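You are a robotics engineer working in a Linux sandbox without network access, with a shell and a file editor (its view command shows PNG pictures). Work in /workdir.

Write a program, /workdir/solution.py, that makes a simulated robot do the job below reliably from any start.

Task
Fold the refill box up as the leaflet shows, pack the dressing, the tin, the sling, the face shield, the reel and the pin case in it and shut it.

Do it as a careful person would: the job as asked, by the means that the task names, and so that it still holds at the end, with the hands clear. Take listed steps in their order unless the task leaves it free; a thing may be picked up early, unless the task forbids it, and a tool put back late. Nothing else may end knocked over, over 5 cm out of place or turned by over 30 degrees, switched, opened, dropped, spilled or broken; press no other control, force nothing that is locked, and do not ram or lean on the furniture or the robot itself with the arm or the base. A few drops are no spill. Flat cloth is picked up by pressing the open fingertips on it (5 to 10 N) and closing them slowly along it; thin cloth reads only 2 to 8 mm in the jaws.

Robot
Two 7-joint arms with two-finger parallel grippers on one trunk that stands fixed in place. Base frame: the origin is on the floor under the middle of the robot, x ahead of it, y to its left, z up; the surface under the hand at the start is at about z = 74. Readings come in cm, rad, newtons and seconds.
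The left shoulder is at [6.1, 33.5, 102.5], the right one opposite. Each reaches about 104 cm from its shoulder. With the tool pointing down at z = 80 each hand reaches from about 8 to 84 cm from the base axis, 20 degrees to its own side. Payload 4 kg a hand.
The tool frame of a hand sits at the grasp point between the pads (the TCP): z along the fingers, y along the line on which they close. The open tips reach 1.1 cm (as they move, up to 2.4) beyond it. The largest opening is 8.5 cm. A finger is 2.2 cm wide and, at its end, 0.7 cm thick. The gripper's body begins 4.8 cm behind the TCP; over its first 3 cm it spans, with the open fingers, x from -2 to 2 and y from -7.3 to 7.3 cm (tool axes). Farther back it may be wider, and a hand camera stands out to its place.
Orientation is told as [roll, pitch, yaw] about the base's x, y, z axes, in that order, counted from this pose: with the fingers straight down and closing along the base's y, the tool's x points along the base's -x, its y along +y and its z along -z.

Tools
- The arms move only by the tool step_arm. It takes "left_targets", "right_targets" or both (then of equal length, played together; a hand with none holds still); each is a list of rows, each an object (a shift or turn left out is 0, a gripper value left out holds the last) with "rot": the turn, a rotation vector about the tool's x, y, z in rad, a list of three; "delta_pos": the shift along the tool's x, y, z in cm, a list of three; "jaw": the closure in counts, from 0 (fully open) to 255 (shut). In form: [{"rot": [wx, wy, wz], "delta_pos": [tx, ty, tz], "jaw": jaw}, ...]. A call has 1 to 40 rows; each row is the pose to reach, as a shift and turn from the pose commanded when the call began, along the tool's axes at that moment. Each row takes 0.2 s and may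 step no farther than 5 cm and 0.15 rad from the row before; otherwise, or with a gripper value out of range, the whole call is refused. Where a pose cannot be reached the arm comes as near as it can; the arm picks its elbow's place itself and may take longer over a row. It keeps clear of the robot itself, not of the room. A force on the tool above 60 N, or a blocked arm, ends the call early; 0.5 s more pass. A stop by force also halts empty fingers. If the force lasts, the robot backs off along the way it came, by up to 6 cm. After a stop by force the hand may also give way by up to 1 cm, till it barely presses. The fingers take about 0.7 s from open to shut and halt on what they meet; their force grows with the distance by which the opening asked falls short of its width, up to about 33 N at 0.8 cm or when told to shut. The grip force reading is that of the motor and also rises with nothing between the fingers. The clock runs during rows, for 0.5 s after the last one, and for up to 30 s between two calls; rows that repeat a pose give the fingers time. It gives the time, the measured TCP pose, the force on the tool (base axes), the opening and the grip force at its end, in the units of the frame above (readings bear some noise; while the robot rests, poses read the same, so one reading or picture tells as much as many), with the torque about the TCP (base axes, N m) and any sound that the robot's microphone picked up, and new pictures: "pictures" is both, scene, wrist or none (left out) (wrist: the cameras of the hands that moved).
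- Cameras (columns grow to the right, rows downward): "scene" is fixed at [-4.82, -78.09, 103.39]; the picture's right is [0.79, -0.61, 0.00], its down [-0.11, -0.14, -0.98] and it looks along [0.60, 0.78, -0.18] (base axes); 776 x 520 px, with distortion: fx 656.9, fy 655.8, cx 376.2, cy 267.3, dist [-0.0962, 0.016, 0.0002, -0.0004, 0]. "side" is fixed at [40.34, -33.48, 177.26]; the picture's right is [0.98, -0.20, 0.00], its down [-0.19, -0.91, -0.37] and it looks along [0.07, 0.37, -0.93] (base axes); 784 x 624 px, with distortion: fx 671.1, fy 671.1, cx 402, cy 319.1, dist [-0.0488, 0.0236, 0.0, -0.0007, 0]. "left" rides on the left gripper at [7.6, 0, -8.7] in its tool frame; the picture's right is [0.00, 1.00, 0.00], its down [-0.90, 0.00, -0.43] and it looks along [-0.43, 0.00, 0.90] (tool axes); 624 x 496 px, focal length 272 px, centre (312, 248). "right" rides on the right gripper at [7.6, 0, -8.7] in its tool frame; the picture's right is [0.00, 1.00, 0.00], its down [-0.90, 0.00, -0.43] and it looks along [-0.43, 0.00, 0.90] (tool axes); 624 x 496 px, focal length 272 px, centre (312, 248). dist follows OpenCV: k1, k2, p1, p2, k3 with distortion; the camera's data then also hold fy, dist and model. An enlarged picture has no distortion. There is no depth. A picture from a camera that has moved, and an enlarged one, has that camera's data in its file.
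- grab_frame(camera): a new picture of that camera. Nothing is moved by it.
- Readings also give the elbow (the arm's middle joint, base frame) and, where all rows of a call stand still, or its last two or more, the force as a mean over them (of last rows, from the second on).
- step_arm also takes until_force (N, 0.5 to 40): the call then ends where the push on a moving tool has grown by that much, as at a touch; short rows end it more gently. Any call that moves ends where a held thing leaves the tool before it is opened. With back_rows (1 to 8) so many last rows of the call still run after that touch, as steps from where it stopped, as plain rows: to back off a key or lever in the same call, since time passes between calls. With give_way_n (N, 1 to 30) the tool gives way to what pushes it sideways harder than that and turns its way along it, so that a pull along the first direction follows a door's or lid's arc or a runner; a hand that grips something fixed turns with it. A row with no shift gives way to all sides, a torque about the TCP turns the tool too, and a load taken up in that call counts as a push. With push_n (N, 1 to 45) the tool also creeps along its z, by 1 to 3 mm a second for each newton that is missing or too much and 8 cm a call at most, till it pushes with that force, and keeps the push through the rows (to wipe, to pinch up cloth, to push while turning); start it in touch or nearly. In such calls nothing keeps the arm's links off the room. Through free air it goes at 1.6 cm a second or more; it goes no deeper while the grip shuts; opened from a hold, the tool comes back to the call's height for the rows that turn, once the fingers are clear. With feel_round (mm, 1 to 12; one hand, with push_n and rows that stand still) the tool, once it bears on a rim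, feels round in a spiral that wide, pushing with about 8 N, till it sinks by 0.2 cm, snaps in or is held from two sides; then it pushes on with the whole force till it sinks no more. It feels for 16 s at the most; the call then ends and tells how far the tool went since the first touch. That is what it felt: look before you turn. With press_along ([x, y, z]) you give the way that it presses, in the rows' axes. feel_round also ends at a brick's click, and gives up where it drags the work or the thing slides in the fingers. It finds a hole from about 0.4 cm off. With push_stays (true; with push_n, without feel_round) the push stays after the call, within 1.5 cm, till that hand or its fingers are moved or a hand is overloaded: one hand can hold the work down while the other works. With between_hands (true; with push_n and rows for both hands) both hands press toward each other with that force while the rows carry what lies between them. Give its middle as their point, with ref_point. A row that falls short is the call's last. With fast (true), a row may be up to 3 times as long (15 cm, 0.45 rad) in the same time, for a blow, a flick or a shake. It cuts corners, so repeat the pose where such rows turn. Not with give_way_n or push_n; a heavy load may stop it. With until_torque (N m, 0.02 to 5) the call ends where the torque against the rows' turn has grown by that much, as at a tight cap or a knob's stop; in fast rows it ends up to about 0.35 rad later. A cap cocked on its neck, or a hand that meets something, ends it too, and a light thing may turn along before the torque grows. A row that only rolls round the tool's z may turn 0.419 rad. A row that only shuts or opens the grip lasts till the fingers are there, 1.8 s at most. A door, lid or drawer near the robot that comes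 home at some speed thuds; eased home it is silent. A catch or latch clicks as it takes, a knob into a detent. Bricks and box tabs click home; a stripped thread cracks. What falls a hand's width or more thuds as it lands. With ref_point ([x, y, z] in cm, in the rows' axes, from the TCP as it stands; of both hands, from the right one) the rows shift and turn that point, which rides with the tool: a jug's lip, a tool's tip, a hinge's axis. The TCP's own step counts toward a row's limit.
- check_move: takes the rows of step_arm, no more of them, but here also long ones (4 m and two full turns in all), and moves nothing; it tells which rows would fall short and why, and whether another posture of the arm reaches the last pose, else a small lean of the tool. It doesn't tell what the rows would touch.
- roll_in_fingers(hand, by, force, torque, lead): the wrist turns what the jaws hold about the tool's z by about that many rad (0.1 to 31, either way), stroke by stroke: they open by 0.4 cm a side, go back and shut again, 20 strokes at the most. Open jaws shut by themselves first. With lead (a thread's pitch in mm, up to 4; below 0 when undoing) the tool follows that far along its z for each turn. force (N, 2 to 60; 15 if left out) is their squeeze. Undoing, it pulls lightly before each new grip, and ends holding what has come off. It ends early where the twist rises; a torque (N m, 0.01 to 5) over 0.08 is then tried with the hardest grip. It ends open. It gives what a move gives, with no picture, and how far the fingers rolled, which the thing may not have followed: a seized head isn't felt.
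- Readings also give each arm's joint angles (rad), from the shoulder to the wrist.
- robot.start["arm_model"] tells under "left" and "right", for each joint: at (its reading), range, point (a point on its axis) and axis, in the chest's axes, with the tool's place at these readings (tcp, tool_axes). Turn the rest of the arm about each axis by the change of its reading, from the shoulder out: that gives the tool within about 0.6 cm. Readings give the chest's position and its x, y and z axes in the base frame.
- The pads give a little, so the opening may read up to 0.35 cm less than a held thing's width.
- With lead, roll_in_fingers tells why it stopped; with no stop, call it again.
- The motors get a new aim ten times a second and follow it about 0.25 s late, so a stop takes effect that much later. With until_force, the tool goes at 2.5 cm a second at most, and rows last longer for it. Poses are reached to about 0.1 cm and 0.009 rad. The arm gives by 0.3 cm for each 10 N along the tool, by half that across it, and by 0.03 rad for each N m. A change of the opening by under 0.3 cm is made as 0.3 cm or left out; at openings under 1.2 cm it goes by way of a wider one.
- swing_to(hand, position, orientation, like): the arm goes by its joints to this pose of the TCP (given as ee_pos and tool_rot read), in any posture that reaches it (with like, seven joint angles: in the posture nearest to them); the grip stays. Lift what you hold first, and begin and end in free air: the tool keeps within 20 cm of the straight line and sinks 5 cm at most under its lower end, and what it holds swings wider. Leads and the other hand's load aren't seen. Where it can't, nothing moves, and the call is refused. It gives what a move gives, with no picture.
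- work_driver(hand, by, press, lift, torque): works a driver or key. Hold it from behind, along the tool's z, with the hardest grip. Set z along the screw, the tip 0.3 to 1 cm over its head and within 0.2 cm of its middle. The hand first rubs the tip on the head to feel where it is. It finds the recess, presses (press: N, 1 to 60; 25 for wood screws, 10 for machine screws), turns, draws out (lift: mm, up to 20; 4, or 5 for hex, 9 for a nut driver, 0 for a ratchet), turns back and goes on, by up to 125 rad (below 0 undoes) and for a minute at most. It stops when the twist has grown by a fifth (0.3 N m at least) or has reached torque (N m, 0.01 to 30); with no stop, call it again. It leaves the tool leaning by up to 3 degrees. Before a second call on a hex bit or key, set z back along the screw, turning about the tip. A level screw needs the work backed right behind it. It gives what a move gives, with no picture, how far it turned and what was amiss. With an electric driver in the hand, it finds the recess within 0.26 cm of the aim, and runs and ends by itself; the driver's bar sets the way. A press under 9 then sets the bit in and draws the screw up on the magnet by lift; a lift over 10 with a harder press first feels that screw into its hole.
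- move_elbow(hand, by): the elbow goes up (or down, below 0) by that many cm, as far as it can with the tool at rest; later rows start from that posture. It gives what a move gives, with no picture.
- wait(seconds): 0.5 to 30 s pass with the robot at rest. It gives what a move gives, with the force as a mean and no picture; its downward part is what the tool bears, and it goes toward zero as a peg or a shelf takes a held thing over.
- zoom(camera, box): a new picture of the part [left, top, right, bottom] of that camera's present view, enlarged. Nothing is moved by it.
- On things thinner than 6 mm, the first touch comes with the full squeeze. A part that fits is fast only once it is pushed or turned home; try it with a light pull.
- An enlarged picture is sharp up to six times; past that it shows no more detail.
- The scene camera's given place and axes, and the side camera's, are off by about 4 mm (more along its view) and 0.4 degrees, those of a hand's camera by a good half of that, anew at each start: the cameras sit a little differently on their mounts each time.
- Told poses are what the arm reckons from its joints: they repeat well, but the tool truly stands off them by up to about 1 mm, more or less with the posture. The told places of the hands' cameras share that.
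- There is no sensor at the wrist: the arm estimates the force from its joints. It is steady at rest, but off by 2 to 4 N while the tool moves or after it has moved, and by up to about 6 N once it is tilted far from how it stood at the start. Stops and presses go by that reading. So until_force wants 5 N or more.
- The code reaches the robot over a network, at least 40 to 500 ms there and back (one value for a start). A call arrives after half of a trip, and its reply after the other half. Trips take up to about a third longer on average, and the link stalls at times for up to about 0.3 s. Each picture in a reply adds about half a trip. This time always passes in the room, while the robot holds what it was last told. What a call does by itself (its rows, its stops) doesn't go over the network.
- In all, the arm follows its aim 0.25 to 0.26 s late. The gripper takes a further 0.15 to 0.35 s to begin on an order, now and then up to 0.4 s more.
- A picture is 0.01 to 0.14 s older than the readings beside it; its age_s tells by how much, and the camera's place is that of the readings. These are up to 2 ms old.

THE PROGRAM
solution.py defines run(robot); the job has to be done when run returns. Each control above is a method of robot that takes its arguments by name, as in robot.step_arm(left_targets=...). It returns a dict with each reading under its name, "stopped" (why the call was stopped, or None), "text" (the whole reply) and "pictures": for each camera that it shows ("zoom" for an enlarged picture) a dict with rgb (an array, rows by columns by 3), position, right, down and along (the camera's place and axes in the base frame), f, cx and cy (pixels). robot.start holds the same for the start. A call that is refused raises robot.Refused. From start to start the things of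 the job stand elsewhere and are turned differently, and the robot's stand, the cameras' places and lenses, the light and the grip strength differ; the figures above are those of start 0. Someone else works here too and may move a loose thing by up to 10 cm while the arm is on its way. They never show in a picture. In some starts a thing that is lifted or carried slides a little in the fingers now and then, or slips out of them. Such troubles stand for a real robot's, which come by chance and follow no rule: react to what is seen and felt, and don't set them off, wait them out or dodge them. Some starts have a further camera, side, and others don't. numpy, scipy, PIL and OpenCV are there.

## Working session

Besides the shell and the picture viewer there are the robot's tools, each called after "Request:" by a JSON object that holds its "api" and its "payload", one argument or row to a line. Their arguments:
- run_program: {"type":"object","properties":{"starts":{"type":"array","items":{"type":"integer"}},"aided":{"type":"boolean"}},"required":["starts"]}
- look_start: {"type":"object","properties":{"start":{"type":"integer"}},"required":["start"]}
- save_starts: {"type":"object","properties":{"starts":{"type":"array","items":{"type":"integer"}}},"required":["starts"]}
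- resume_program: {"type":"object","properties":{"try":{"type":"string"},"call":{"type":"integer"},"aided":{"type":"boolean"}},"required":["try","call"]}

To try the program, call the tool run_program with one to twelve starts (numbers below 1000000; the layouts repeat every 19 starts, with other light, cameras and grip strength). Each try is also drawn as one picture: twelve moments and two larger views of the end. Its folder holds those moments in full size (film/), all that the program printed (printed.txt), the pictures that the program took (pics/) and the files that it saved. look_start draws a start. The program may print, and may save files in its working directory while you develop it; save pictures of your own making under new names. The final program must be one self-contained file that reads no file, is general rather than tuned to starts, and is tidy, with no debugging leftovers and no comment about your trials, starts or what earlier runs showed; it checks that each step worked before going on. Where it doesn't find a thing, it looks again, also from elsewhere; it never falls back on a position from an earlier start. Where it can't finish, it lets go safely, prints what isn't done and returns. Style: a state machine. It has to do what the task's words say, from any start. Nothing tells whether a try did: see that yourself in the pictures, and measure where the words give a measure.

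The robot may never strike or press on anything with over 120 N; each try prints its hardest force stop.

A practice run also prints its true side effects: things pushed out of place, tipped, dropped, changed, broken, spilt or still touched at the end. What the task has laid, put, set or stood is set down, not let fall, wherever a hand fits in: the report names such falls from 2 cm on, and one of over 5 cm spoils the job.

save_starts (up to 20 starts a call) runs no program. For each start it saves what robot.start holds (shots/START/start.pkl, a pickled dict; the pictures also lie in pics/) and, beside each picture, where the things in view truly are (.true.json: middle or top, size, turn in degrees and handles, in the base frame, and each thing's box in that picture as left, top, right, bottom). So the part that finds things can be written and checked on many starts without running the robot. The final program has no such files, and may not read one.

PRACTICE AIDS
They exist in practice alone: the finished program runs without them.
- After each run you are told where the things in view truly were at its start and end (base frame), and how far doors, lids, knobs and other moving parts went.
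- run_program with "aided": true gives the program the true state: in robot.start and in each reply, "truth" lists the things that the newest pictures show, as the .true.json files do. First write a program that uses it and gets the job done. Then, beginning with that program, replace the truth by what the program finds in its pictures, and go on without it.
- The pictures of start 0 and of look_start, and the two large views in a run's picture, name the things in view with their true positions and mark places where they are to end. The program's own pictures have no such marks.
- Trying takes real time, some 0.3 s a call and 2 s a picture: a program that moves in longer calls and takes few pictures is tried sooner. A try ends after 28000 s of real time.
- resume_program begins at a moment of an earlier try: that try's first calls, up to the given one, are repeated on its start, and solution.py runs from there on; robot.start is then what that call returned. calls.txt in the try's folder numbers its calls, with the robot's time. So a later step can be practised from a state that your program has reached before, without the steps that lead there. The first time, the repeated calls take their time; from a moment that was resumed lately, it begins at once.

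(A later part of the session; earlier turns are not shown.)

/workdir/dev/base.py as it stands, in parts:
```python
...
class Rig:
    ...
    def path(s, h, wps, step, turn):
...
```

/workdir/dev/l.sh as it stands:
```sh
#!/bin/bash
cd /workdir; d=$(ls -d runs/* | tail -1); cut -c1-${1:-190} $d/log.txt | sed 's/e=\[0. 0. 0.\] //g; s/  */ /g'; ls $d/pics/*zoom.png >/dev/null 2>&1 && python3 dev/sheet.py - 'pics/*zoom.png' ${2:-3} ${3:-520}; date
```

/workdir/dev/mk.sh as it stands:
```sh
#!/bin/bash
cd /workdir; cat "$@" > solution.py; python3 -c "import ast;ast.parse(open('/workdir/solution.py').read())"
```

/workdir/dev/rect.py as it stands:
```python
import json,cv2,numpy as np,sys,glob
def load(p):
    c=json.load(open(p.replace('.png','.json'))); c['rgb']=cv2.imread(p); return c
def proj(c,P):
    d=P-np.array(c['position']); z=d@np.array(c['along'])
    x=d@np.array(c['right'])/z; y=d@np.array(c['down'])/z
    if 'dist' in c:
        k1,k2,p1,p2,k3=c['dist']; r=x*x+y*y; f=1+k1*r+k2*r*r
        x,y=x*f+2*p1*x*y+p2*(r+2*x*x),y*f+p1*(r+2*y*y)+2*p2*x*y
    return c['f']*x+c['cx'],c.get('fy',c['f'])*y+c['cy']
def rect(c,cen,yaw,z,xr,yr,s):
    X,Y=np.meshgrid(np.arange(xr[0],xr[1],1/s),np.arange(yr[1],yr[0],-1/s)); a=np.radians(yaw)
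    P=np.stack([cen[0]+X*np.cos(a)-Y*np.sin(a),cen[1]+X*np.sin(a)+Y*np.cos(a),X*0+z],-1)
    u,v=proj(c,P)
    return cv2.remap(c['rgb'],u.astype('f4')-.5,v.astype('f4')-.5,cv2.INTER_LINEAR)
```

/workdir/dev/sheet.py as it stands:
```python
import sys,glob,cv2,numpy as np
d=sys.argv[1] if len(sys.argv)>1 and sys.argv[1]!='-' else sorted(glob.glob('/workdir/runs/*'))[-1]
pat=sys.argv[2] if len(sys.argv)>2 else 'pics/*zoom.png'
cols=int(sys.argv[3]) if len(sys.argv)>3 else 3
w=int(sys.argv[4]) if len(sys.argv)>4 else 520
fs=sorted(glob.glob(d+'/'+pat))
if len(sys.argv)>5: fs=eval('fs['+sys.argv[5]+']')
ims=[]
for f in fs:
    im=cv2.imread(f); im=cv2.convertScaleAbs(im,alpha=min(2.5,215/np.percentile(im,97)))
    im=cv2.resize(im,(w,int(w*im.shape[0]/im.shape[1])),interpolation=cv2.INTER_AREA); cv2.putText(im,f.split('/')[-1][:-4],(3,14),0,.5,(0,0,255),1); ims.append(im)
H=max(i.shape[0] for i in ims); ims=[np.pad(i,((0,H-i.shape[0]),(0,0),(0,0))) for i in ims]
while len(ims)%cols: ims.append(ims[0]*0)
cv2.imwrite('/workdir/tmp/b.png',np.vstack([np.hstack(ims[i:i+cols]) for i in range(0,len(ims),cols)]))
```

Request:
{"api": "resume_program", "payload": {
  "try": "028_start10",
  "call": 157,
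  "aided": true
}}

```text
start 10: the program crashed; ended at 349 s after 7 calls; force stops 0; side effects: rf roll is still touched; picture: runs/029_start10/film.png
truly, at the start (base frame, cm): refill box middle [51.7, 18.5, 74.1], turned -1.0 degrees; dressing middle [55.0, -10.3, 75.3], turned 68.0 degrees; refill box inside top [51.7, 18.7, 74.3], turned -1.0 degrees; tin middle [51.2, -18.8, 75.3], turned 61.0 degrees; sling middle [62.9, -13.7, 75.4], turned 71.0 degrees; face shield middle [70.8, -17.2, 75.3], turned 63.0 degrees; reel middle [59.1, -22.3, 75.2], turned 64.0 degrees; pin case middle [66.9, -25.8, 75.2], turned 67.0 degrees; refill box left front ear middle [38.5, 8.4, 74.1], turned to -0.0 degrees (shut 90.0, open 0.0); refill tray middle [61.0, -18.0, 74.6], turned 66.0 degrees; refill box front wall middle [51.6, 8.4, 74.1], turned to -0.0 degrees (shut 90.0, open 0.0); refill box left side middle [38.6, 18.7, 74.1], turned to 0.0 degrees (shut 90.0, open 0.0); refill box wall top middle [51.6, 5.6, 74.1], turned to -0.0 degrees (shut 90.0, open 0.0); refill box inner wall middle [51.5, 2.9, 74.1], turned to -0.0 degrees (shut 90.0, open 0.0); refill box left back ear middle [38.8, 28.7, 74.1], turned to 0.0 degrees (shut 90.0, open 0.0); refill box back wall middle [51.9, 28.6, 74.1], turned to -0.0 degrees (shut 90.0, open 0.0)
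truly, at the end (base frame, cm): refill box middle [50.8, 18.3, 74.2], turned -2.0 degrees; dressing middle [55.0, -10.3, 75.3], turned 68.0 degrees; refill box inside top [50.8, 18.4, 74.3], turned -2.0 degrees; tin middle [51.2, -18.8, 75.3], turned 61.0 degrees; sling middle [62.9, -13.7, 75.4], turned 71.0 degrees; face shield middle [70.8, -17.2, 75.3], turned 63.0 degrees; reel middle [59.1, -22.3, 75.2], turned 64.0 degrees; pin case middle [66.9, -25.8, 75.2], turned 67.0 degrees; refill box wall top middle [50.6, 10.9, 79.1], turned to 84.4 degrees (shut 90.0, open 0.0); refill box front wall middle [50.6, 10.6, 76.6], turned to 89.5 degrees (shut 90.0, open 0.0); refill box inner wall middle [50.6, 11.3, 76.7], turned to 94.7 degrees (shut 90.0, open 0.0); refill box lid flap middle [51.8, 44.1, 79.2], turned to 95.1 degrees (shut 90.0, open 0.0); refill box right side middle [61.5, 17.8, 76.6], turned to 88.8 degrees (shut 90.0, open 0.0); refill box left side middle [40.2, 18.6, 76.6], turned to 88.8 degrees (shut 90.0, open 0.0); refill box lid middle [51.6, 37.8, 75.7], turned to 13.0 degrees (shut 90.0, open 0.0); refill box right lid wing middle [61.6, 37.3, 77.6], turned to 95.3 degrees (shut 90.0, open 0.0)
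truly, parts that move: refill box left front ear turns from 90 (shut) to 0 (open) degrees: -0 at the start, -0 to -0 on the way, -0 at the end; refill box front wall turns from 90 (shut) to 0 (open) degrees: -0 at the start, -0 to 89.5 on the way, 89.5 at the end; refill box left side turns from 90 (shut) to 0 (open) degrees: 0 at the start, 0 to 88.8 on the way, 88.8 at the end; refill box wall top turns from 90 (shut) to 0 (open) degrees: -0 at the start, -0 to 84.4 on the way, 84.4 at the end; refill box inner wall turns from 90 (shut) to 0 (open) degrees: -0 at the start, -0 to 97.3 on the way, 94.7 at the end; refill box left back ear turns from 90 (shut) to 0 (open) degrees: 0 at the start, 0 to 88.4 on the way, 88.4 at the end; refill box back wall turns from 90 (shut) to 0 (open) degrees: -0 at the start, -0.1 to -0 on the way, -0 at the end; refill box lid turns from 90 (shut) to 0 (open) degrees: 0.1 at the start, 0 to 45.6 on the way, 13 at the end
Traceback (most recent call last):
  File "solution.py", line 478, in run
    L.travel([P[0].shifted(box.axes @ vec(0, 4, .6))] + P, either_way=False); S.show('under', L)
    ~~~~~~~~^^^^^^^^^^^^^^^^^^^^^^^^^^^^^^^^^^^^^^^^^^^^^^^^^^^^^^^^^^^^^^^^
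  File "solution.py", line 309, in travel
    return self.follow(best[2], **options)
           ~~~~~~~~~~~^^^^^^^^^^^^^^^^^^^^
  File "solution.py", line 245, in follow
    raise Trouble(f'the {self.side} hand was stopped: {stopped}')
<run_path>.Trouble: the left hand was stopped: stopped in row 31 (left hand): the arm was blocked; the commanded pose is now the measured one
```

```bash
cd /workdir && dev/l.sh 220 3 520 | sed 's/[LR][F]E=[89][089]?* //g; s/\(FW\|IW\|WT\|LS\|RS\)=[0-9]*?* //g'
```

```text
[1] off t=332 |l e=[ 0.09 -0.42 -0.35] F=[-0.5 0. -0.3] w=8.52 LBE=88 L=46? LF=95 RLW=95? box=[50.8, 18.3, 74.1],-2,0
the right hand fell short
[4] hold: room=20.4 q=[-0.08 1.08 -0.93 1.7 0.26 0.25 0.96] t=337 |r e=[0.13 0.05 0.09] F=[1.3 0.4 1.5] w=4.00 LBE=88? LLW=95 L=13 LF=95 RBE=88? RLW=95? box=[50.8, 18.2, 74.2],-2,0
[5] touch [ 0.07 -6.46 6.14] t=339 |r F=[ 1.1 -0.6 1.4] w=4.00 LBE=88? LLW=95 L=13 LF=95 RBE=88? RLW=95? box=[50.8, 18.2, 74.2],-2,0
[6] bear [-0.16 -0.18 -0.97] t=341 |r F=[ 0.6 0. 12.6] w=4.04 LBE=88? LLW=95 L=13 LF=95 RBE=88? RLW=95? box=[50.8, 18.2, 74.2],-2,0
 (7 step_arm) the left forearm leant on something, up to 47 N / hardest press of base, trunk or arm so far: 34 N / stops so far: 1 / stopped in row 31 (left hand): the arm was blocked; the commanded pose is now the 
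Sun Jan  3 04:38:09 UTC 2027
```

View /workdir/tmp/b.png

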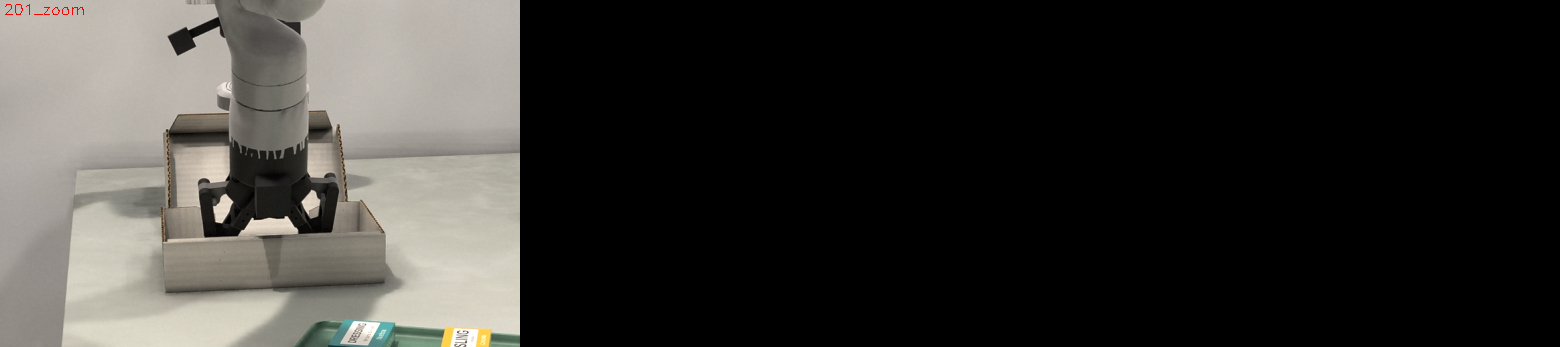

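```bash
cd /workdir && ls runs/029_start10/film; grep -A1 "^ *(7" runs/029_start10/log.txt | cut -c1-400; python3 dev/sheet.py runs/029_start10 'film/*.png' 2 780 -2:
```

```text
00_282s.png
01_282s.png
02_298s.png
03_298s.png
04_298s.png
05_316s.png
06_316s.png
07_334s.png
08_334s.png
09_334s.png
10_349s.png
11_349s.png
      (7 step_arm) the left forearm leant on something, up to 47 N / hardest press of base, trunk or arm so far: 34 N / stops so far: 1 / stopped in row 31 (left hand): the arm was blocked; the commanded pose is now the measured one
```

View /workdir/runs/029_start10/film.png

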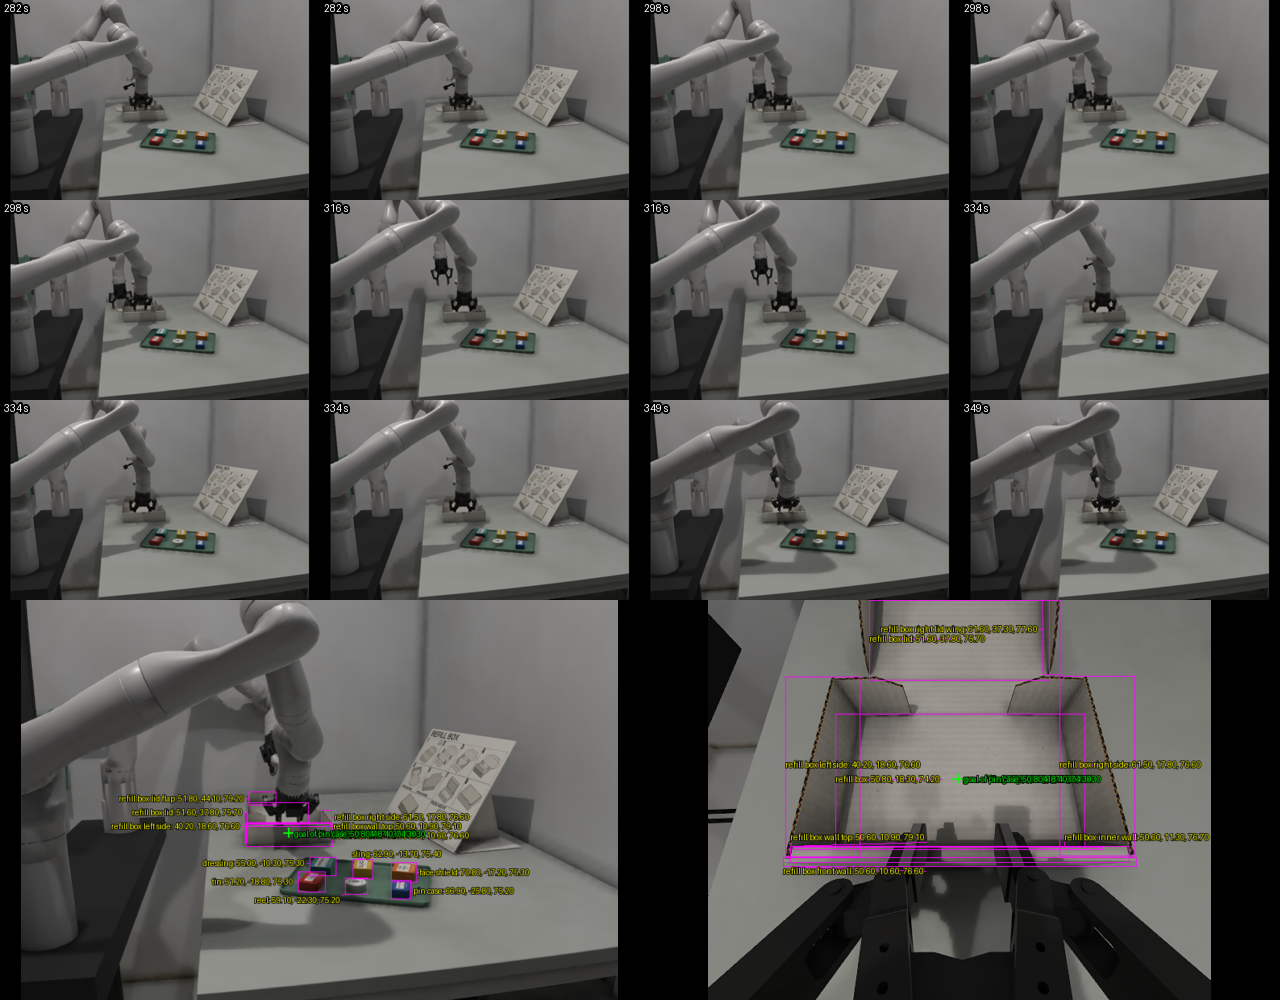

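```bash
cd /workdir && cat > tmp/walls.py <<'EOF'
import sys,os; sys.path.insert(0,'dev')
from rect import *
ims=[]
for k in range(19):
    c=load(f'shots/{k}/pics/000_scene.png')
    im=rect(c,(0,0),0,74.0,(0,130),(-70,130),2.0)
    im=cv2.convertScaleAbs(im,alpha=200/np.percentile(im,95))
    for y in range(-50,130,25): cv2.line(im,(0,int((130-y)*2)),(12,int((130-y)*2)),(0,0,255),1); cv2.putText(im,str(y),(13,int((130-y)*2)+4),0,.35,(0,0,255),1)
    for x in range(25,130,25): cv2.line(im,(x*2,0),(x*2,10),(0,0,255),1)
    cv2.putText(im,f"{k} cam {np.round(c['position']).astype(int)}",(40,390),0,.45,(255,0,0),1); ims.append(im)
ims+=[ims[0]*0]*2
cv2.imwrite('tmp/a.png',np.vstack([np.hstack(ims[i:i+7]) for i in range(0,21,7)]))
EOF
python3 tmp/walls.py
```

```text
(no output)
```

View /workdir/tmp/a.png

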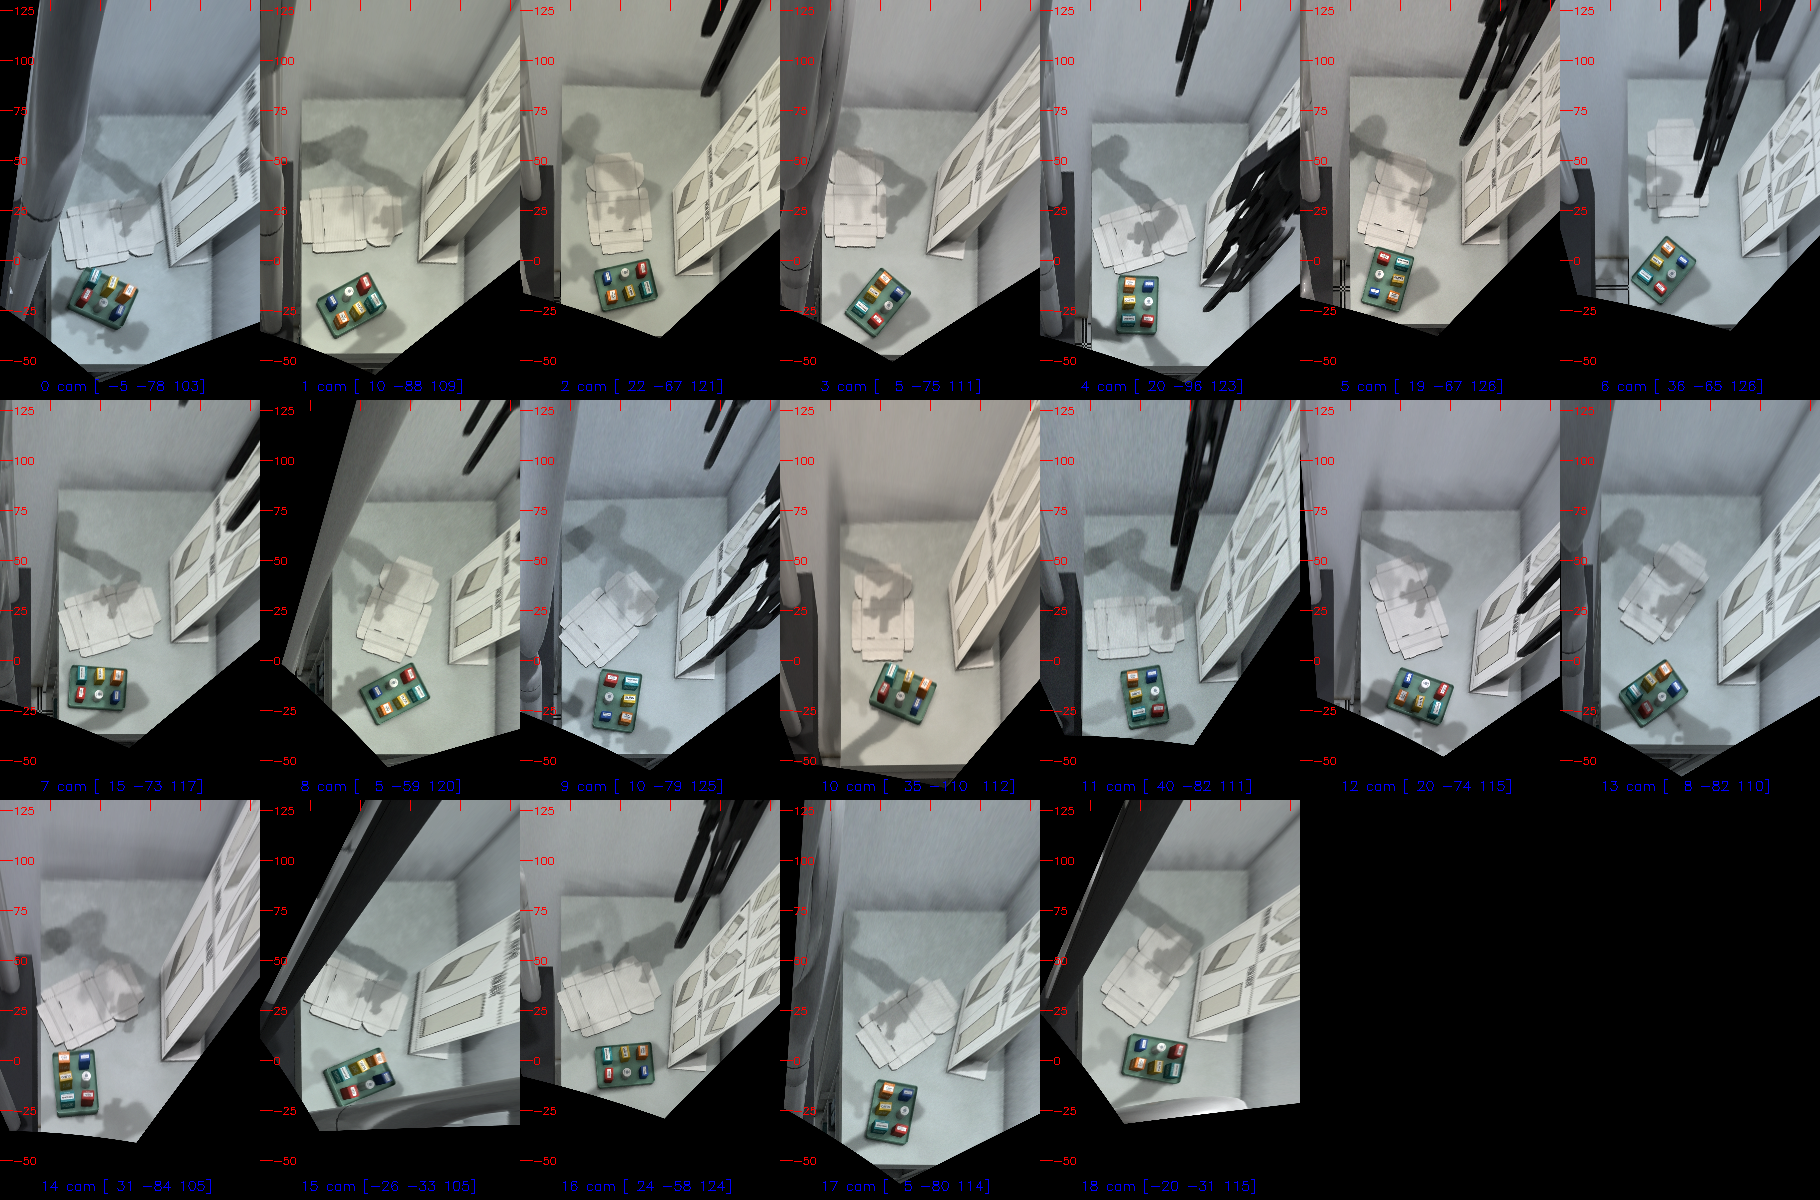

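```bash
cd /workdir && ls dev dev/src runs | head -100 && cat dev/x.sh dev/l.sh && cat dev/src/a_geom.py
```

```text
dev:
base.py
dbg.py
e1.py
e10.py
e11.py
e12.py
e13.py
e14.py
e15.py
e16.py
e2.py
e3.py
e4.py
e5.py
e6.py
e7.py
e8.py
e9.py
fake.py
l.sh
mk.sh
model.py
ops.py
prim.py
rect.py
sheet.py
src
x.sh

dev/src:
a_geom.py
b_hand.py

runs:
002_start0
003_start10
004_start0
005_start0
006_start0
007_start0
008_start0
009_start0
010_start0
011_start0
012_start0
013_start0
014_start10
015_start10
016_start10
017_start10
018_start10
019_start10
020_start10
021_start10
022_start10
023_start10
024_start10
025_start10
026_start10
027_start10
028_start10
029_start10
#!/bin/bash
cd /workdir; dev/mk.sh dev/src/a_geom.py dev/src/b_hand.py dev/model.py dev/dbg.py dev/ops.py "$@"
#!/bin/bash
cd /workdir; d=$(ls -d runs/* | tail -1); cut -c1-${1:-190} $d/log.txt | sed 's/e=\[0. 0. 0.\] //g; s/  */ /g'; ls $d/pics/*zoom.png >/dev/null 2>&1 && python3 dev/sheet.py - 'pics/*zoom.png' ${2:-3} ${3:-520}; date
import re

import cv2
import numpy as np
from scipy import ndimage, optimize
from scipy.spatial.transform import Rotation


# ---------------------------------------------------------------- geometry

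def vec(*values):
    return np.array(values, float)


EX, EY, UP = np.eye(3)
TOOL_DOWN = np.diag([-1.0, 1.0, -1.0])
HALF_TURN = np.diag([-1.0, -1.0, 1.0])
TABLE = 74.0


def unit(v):
    return np.asarray(v, float) / np.linalg.norm(v)


def sin(degrees):
    return np.sin(np.radians(degrees))


def cos(degrees):
    return np.cos(np.radians(degrees))


def heading(degrees):
    return vec(cos(degrees), sin(degrees), 0)


def turn(rotvec):
    return Rotation.from_rotvec(rotvec).as_matrix()


def rotvec(R):
    return Rotation.from_matrix(R).as_rotvec()


def yawed(degrees):
    return turn(UP * np.radians(degrees))


def wrap(angle, period=360):
    return (angle + period / 2) % period - period / 2


def tool_axes(along, across):
    z = unit(along)
    y = unit(across - z * (across @ z))
    return np.column_stack([np.cross(y, z), y, z])


def leaning(toward, degrees):
    """Direction of the fingers when the wrist leans that way from the vertical."""
    return -UP * cos(degrees) - unit(toward) * sin(degrees)


class Frame:
    """A level frame on the table."""

    def __init__(self, x, y, yaw):
        self.x, self.y, self.yaw = x, y, yaw
        self.origin, self.axes = vec(x, y, TABLE), yawed(yaw)

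    def to_base(self, points):
        return self.origin + np.asarray(points, float) @ self.axes.T

    def to_local(self, points):
        return (np.asarray(points, float) - self.origin) @ self.axes

    def place(self, poses):
        return [Pose(self.to_base(q.p), self.axes @ q.R, q.width) for q in poses]


# ---------------------------------------------------------------- gripper and arm models

OPEN = 8.5
JOINT_GIVE = vec(1.1, 1.2, 1.1, 1.0, 2.8, 2.8, 2.8) * 1e-5     # rad per N cm


def tip_reach(width):
    """How far the fingertips stand beyond the TCP at this opening."""
    return 5.7 * np.sqrt(1 - (width / 11.4 - 0.108) ** 2) - 3.28


class Pose:
    """Place and axes of the TCP, with the opening of the jaws."""

    def __init__(self, p, R, width):
        self.p, self.R, self.width = p, R, width

    def shifted(self, by):
        return Pose(self.p + by, self.R, self.width)

    def opened(self, width):
        return Pose(self.p, self.R, width)

    def flipped(self):
        return Pose(self.p, self.R @ HALF_TURN, self.width)

    def tips(self):
        return self.p + self.R[:, 2] * tip_reach(self.width)


def tips_at(point, along, across, width):
    """The pose with the middle between the fingertips at this point."""
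    R = tool_axes(along, across)
    return Pose(point - R[:, 2] * tip_reach(width), R, width)


def finger_at(point, along, side, width):
    """The pose with the inner edge of one fingertip, the one toward side, at this point."""
    return tips_at(point - tool_axes(along, side)[:, 1] * width / 2, along, side, width)


def between(a, b, step, angle):
    """Evenly spaced poses after a, up to b."""
    spin = rotvec(a.R.T @ b.R)
    count = int(max(np.linalg.norm(b.p - a.p) / step, np.linalg.norm(spin) / angle) * 0.9999) + 1
    return [Pose(a.p + (b.p - a.p) * t, a.R @ turn(spin * t), b.width) for t in np.arange(1, count + 1) / count]


class Kinematics:
    """One arm, as robot.start describes it."""

    def __init__(self, start, side):
        model = start['arm_model'][side]
        origin, chest = np.array(start['chest position']), np.array(start['chest axes']).T
        self.at = np.array(model['at'])
        self.low, self.high = np.array(model['range']).T
        self.points = np.array(model['point']) @ chest.T + origin
        self.axes = np.array([unit(chest @ a) for a in model['axis']])
        self.skews = [np.cross(np.eye(3), a) for a in self.axes]
        self.tcp = chest @ model['tcp'] + origin
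        self.R = Rotation.from_matrix(chest @ np.array(model['tool_axes']).T).as_matrix()

    def forward(self, q):
        R, t, points, axes = np.eye(3), np.zeros(3), [], []
        for axis, skew, point, angle in zip(self.axes, self.skews, self.points, q - self.at):
            points.append(R @ point + t)
            axes.append(R @ axis)
            step = np.eye(3) + np.sin(angle) * skew + (1 - np.cos(angle)) * skew @ skew
            t, R = t + R @ (point - step @ point), R @ step
        return R @ self.tcp + t, R @ self.R, np.array(points), np.array(axes)

    def solve(self, pose, q):
        """Joint angles near q that reach the pose, or None."""
        for _ in range(40):
            p, R, points, axes = self.forward(q)
            error = np.r_[(pose.p - p) / 30, rotvec(pose.R @ R.T)]
            if np.abs(error).max() < 2e-3:
                return q
            J = np.vstack([np.cross(axes, p - points).T / 30, axes.T])
            change = J.T @ np.linalg.solve(J @ J.T + 2e-3 * np.eye(6), error)
            q = np.clip(q + change * min(1, 0.4 / np.abs(change).max()), self.low + 0.06, self.high - 0.06)
        return None

    def give(self, q, force, point):
        """Shift and turn of the tool under a force that acts on it at a point."""
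        p, _, points, axes = self.forward(q)
        bend = JOINT_GIVE * (np.cross(axes, point - points) @ force)
        return bend @ np.cross(axes, p - points), bend @ axes

    def balls(self, pose, q):
        """Centres and radii of balls that cover the hand and the forearm."""
        half = pose.width / 2
        hand = [(0, 0, -z, 4.3) for z in (8.5, 12.5, 16.5, 21, 26)]
        hand += [(0, 0, -31, 5.5), (7.6, 0, -9.5, 2.6), (-4, 0, -9.5, 2.3)]
        for s in (-1, 1):
            hand += [(0, s * (half + 0.6), 0.4, 1.3), (0, s * (half + 1), -1.8, 1.6),
                     (0, s * (3.9 + half / 3), -4.6, 2.1), (5.2, s * 2.2, -16, 3.2)]
        hand = np.array(hand)
        joints = self.forward(q)[2]
        forearm = np.linspace(joints[5], joints[3], 5)[1:]
        return np.vstack([pose.p + hand[:, :3] @ pose.R.T, forearm]), np.r_[hand[:, 3], [5.0] * 4]


def gap(a, b):
    """Least distance between two sets of balls."""
    return (np.linalg.norm(a[0][:, None] - b[0], axis=2) - a[1][:, None] - b[1]).min()
```

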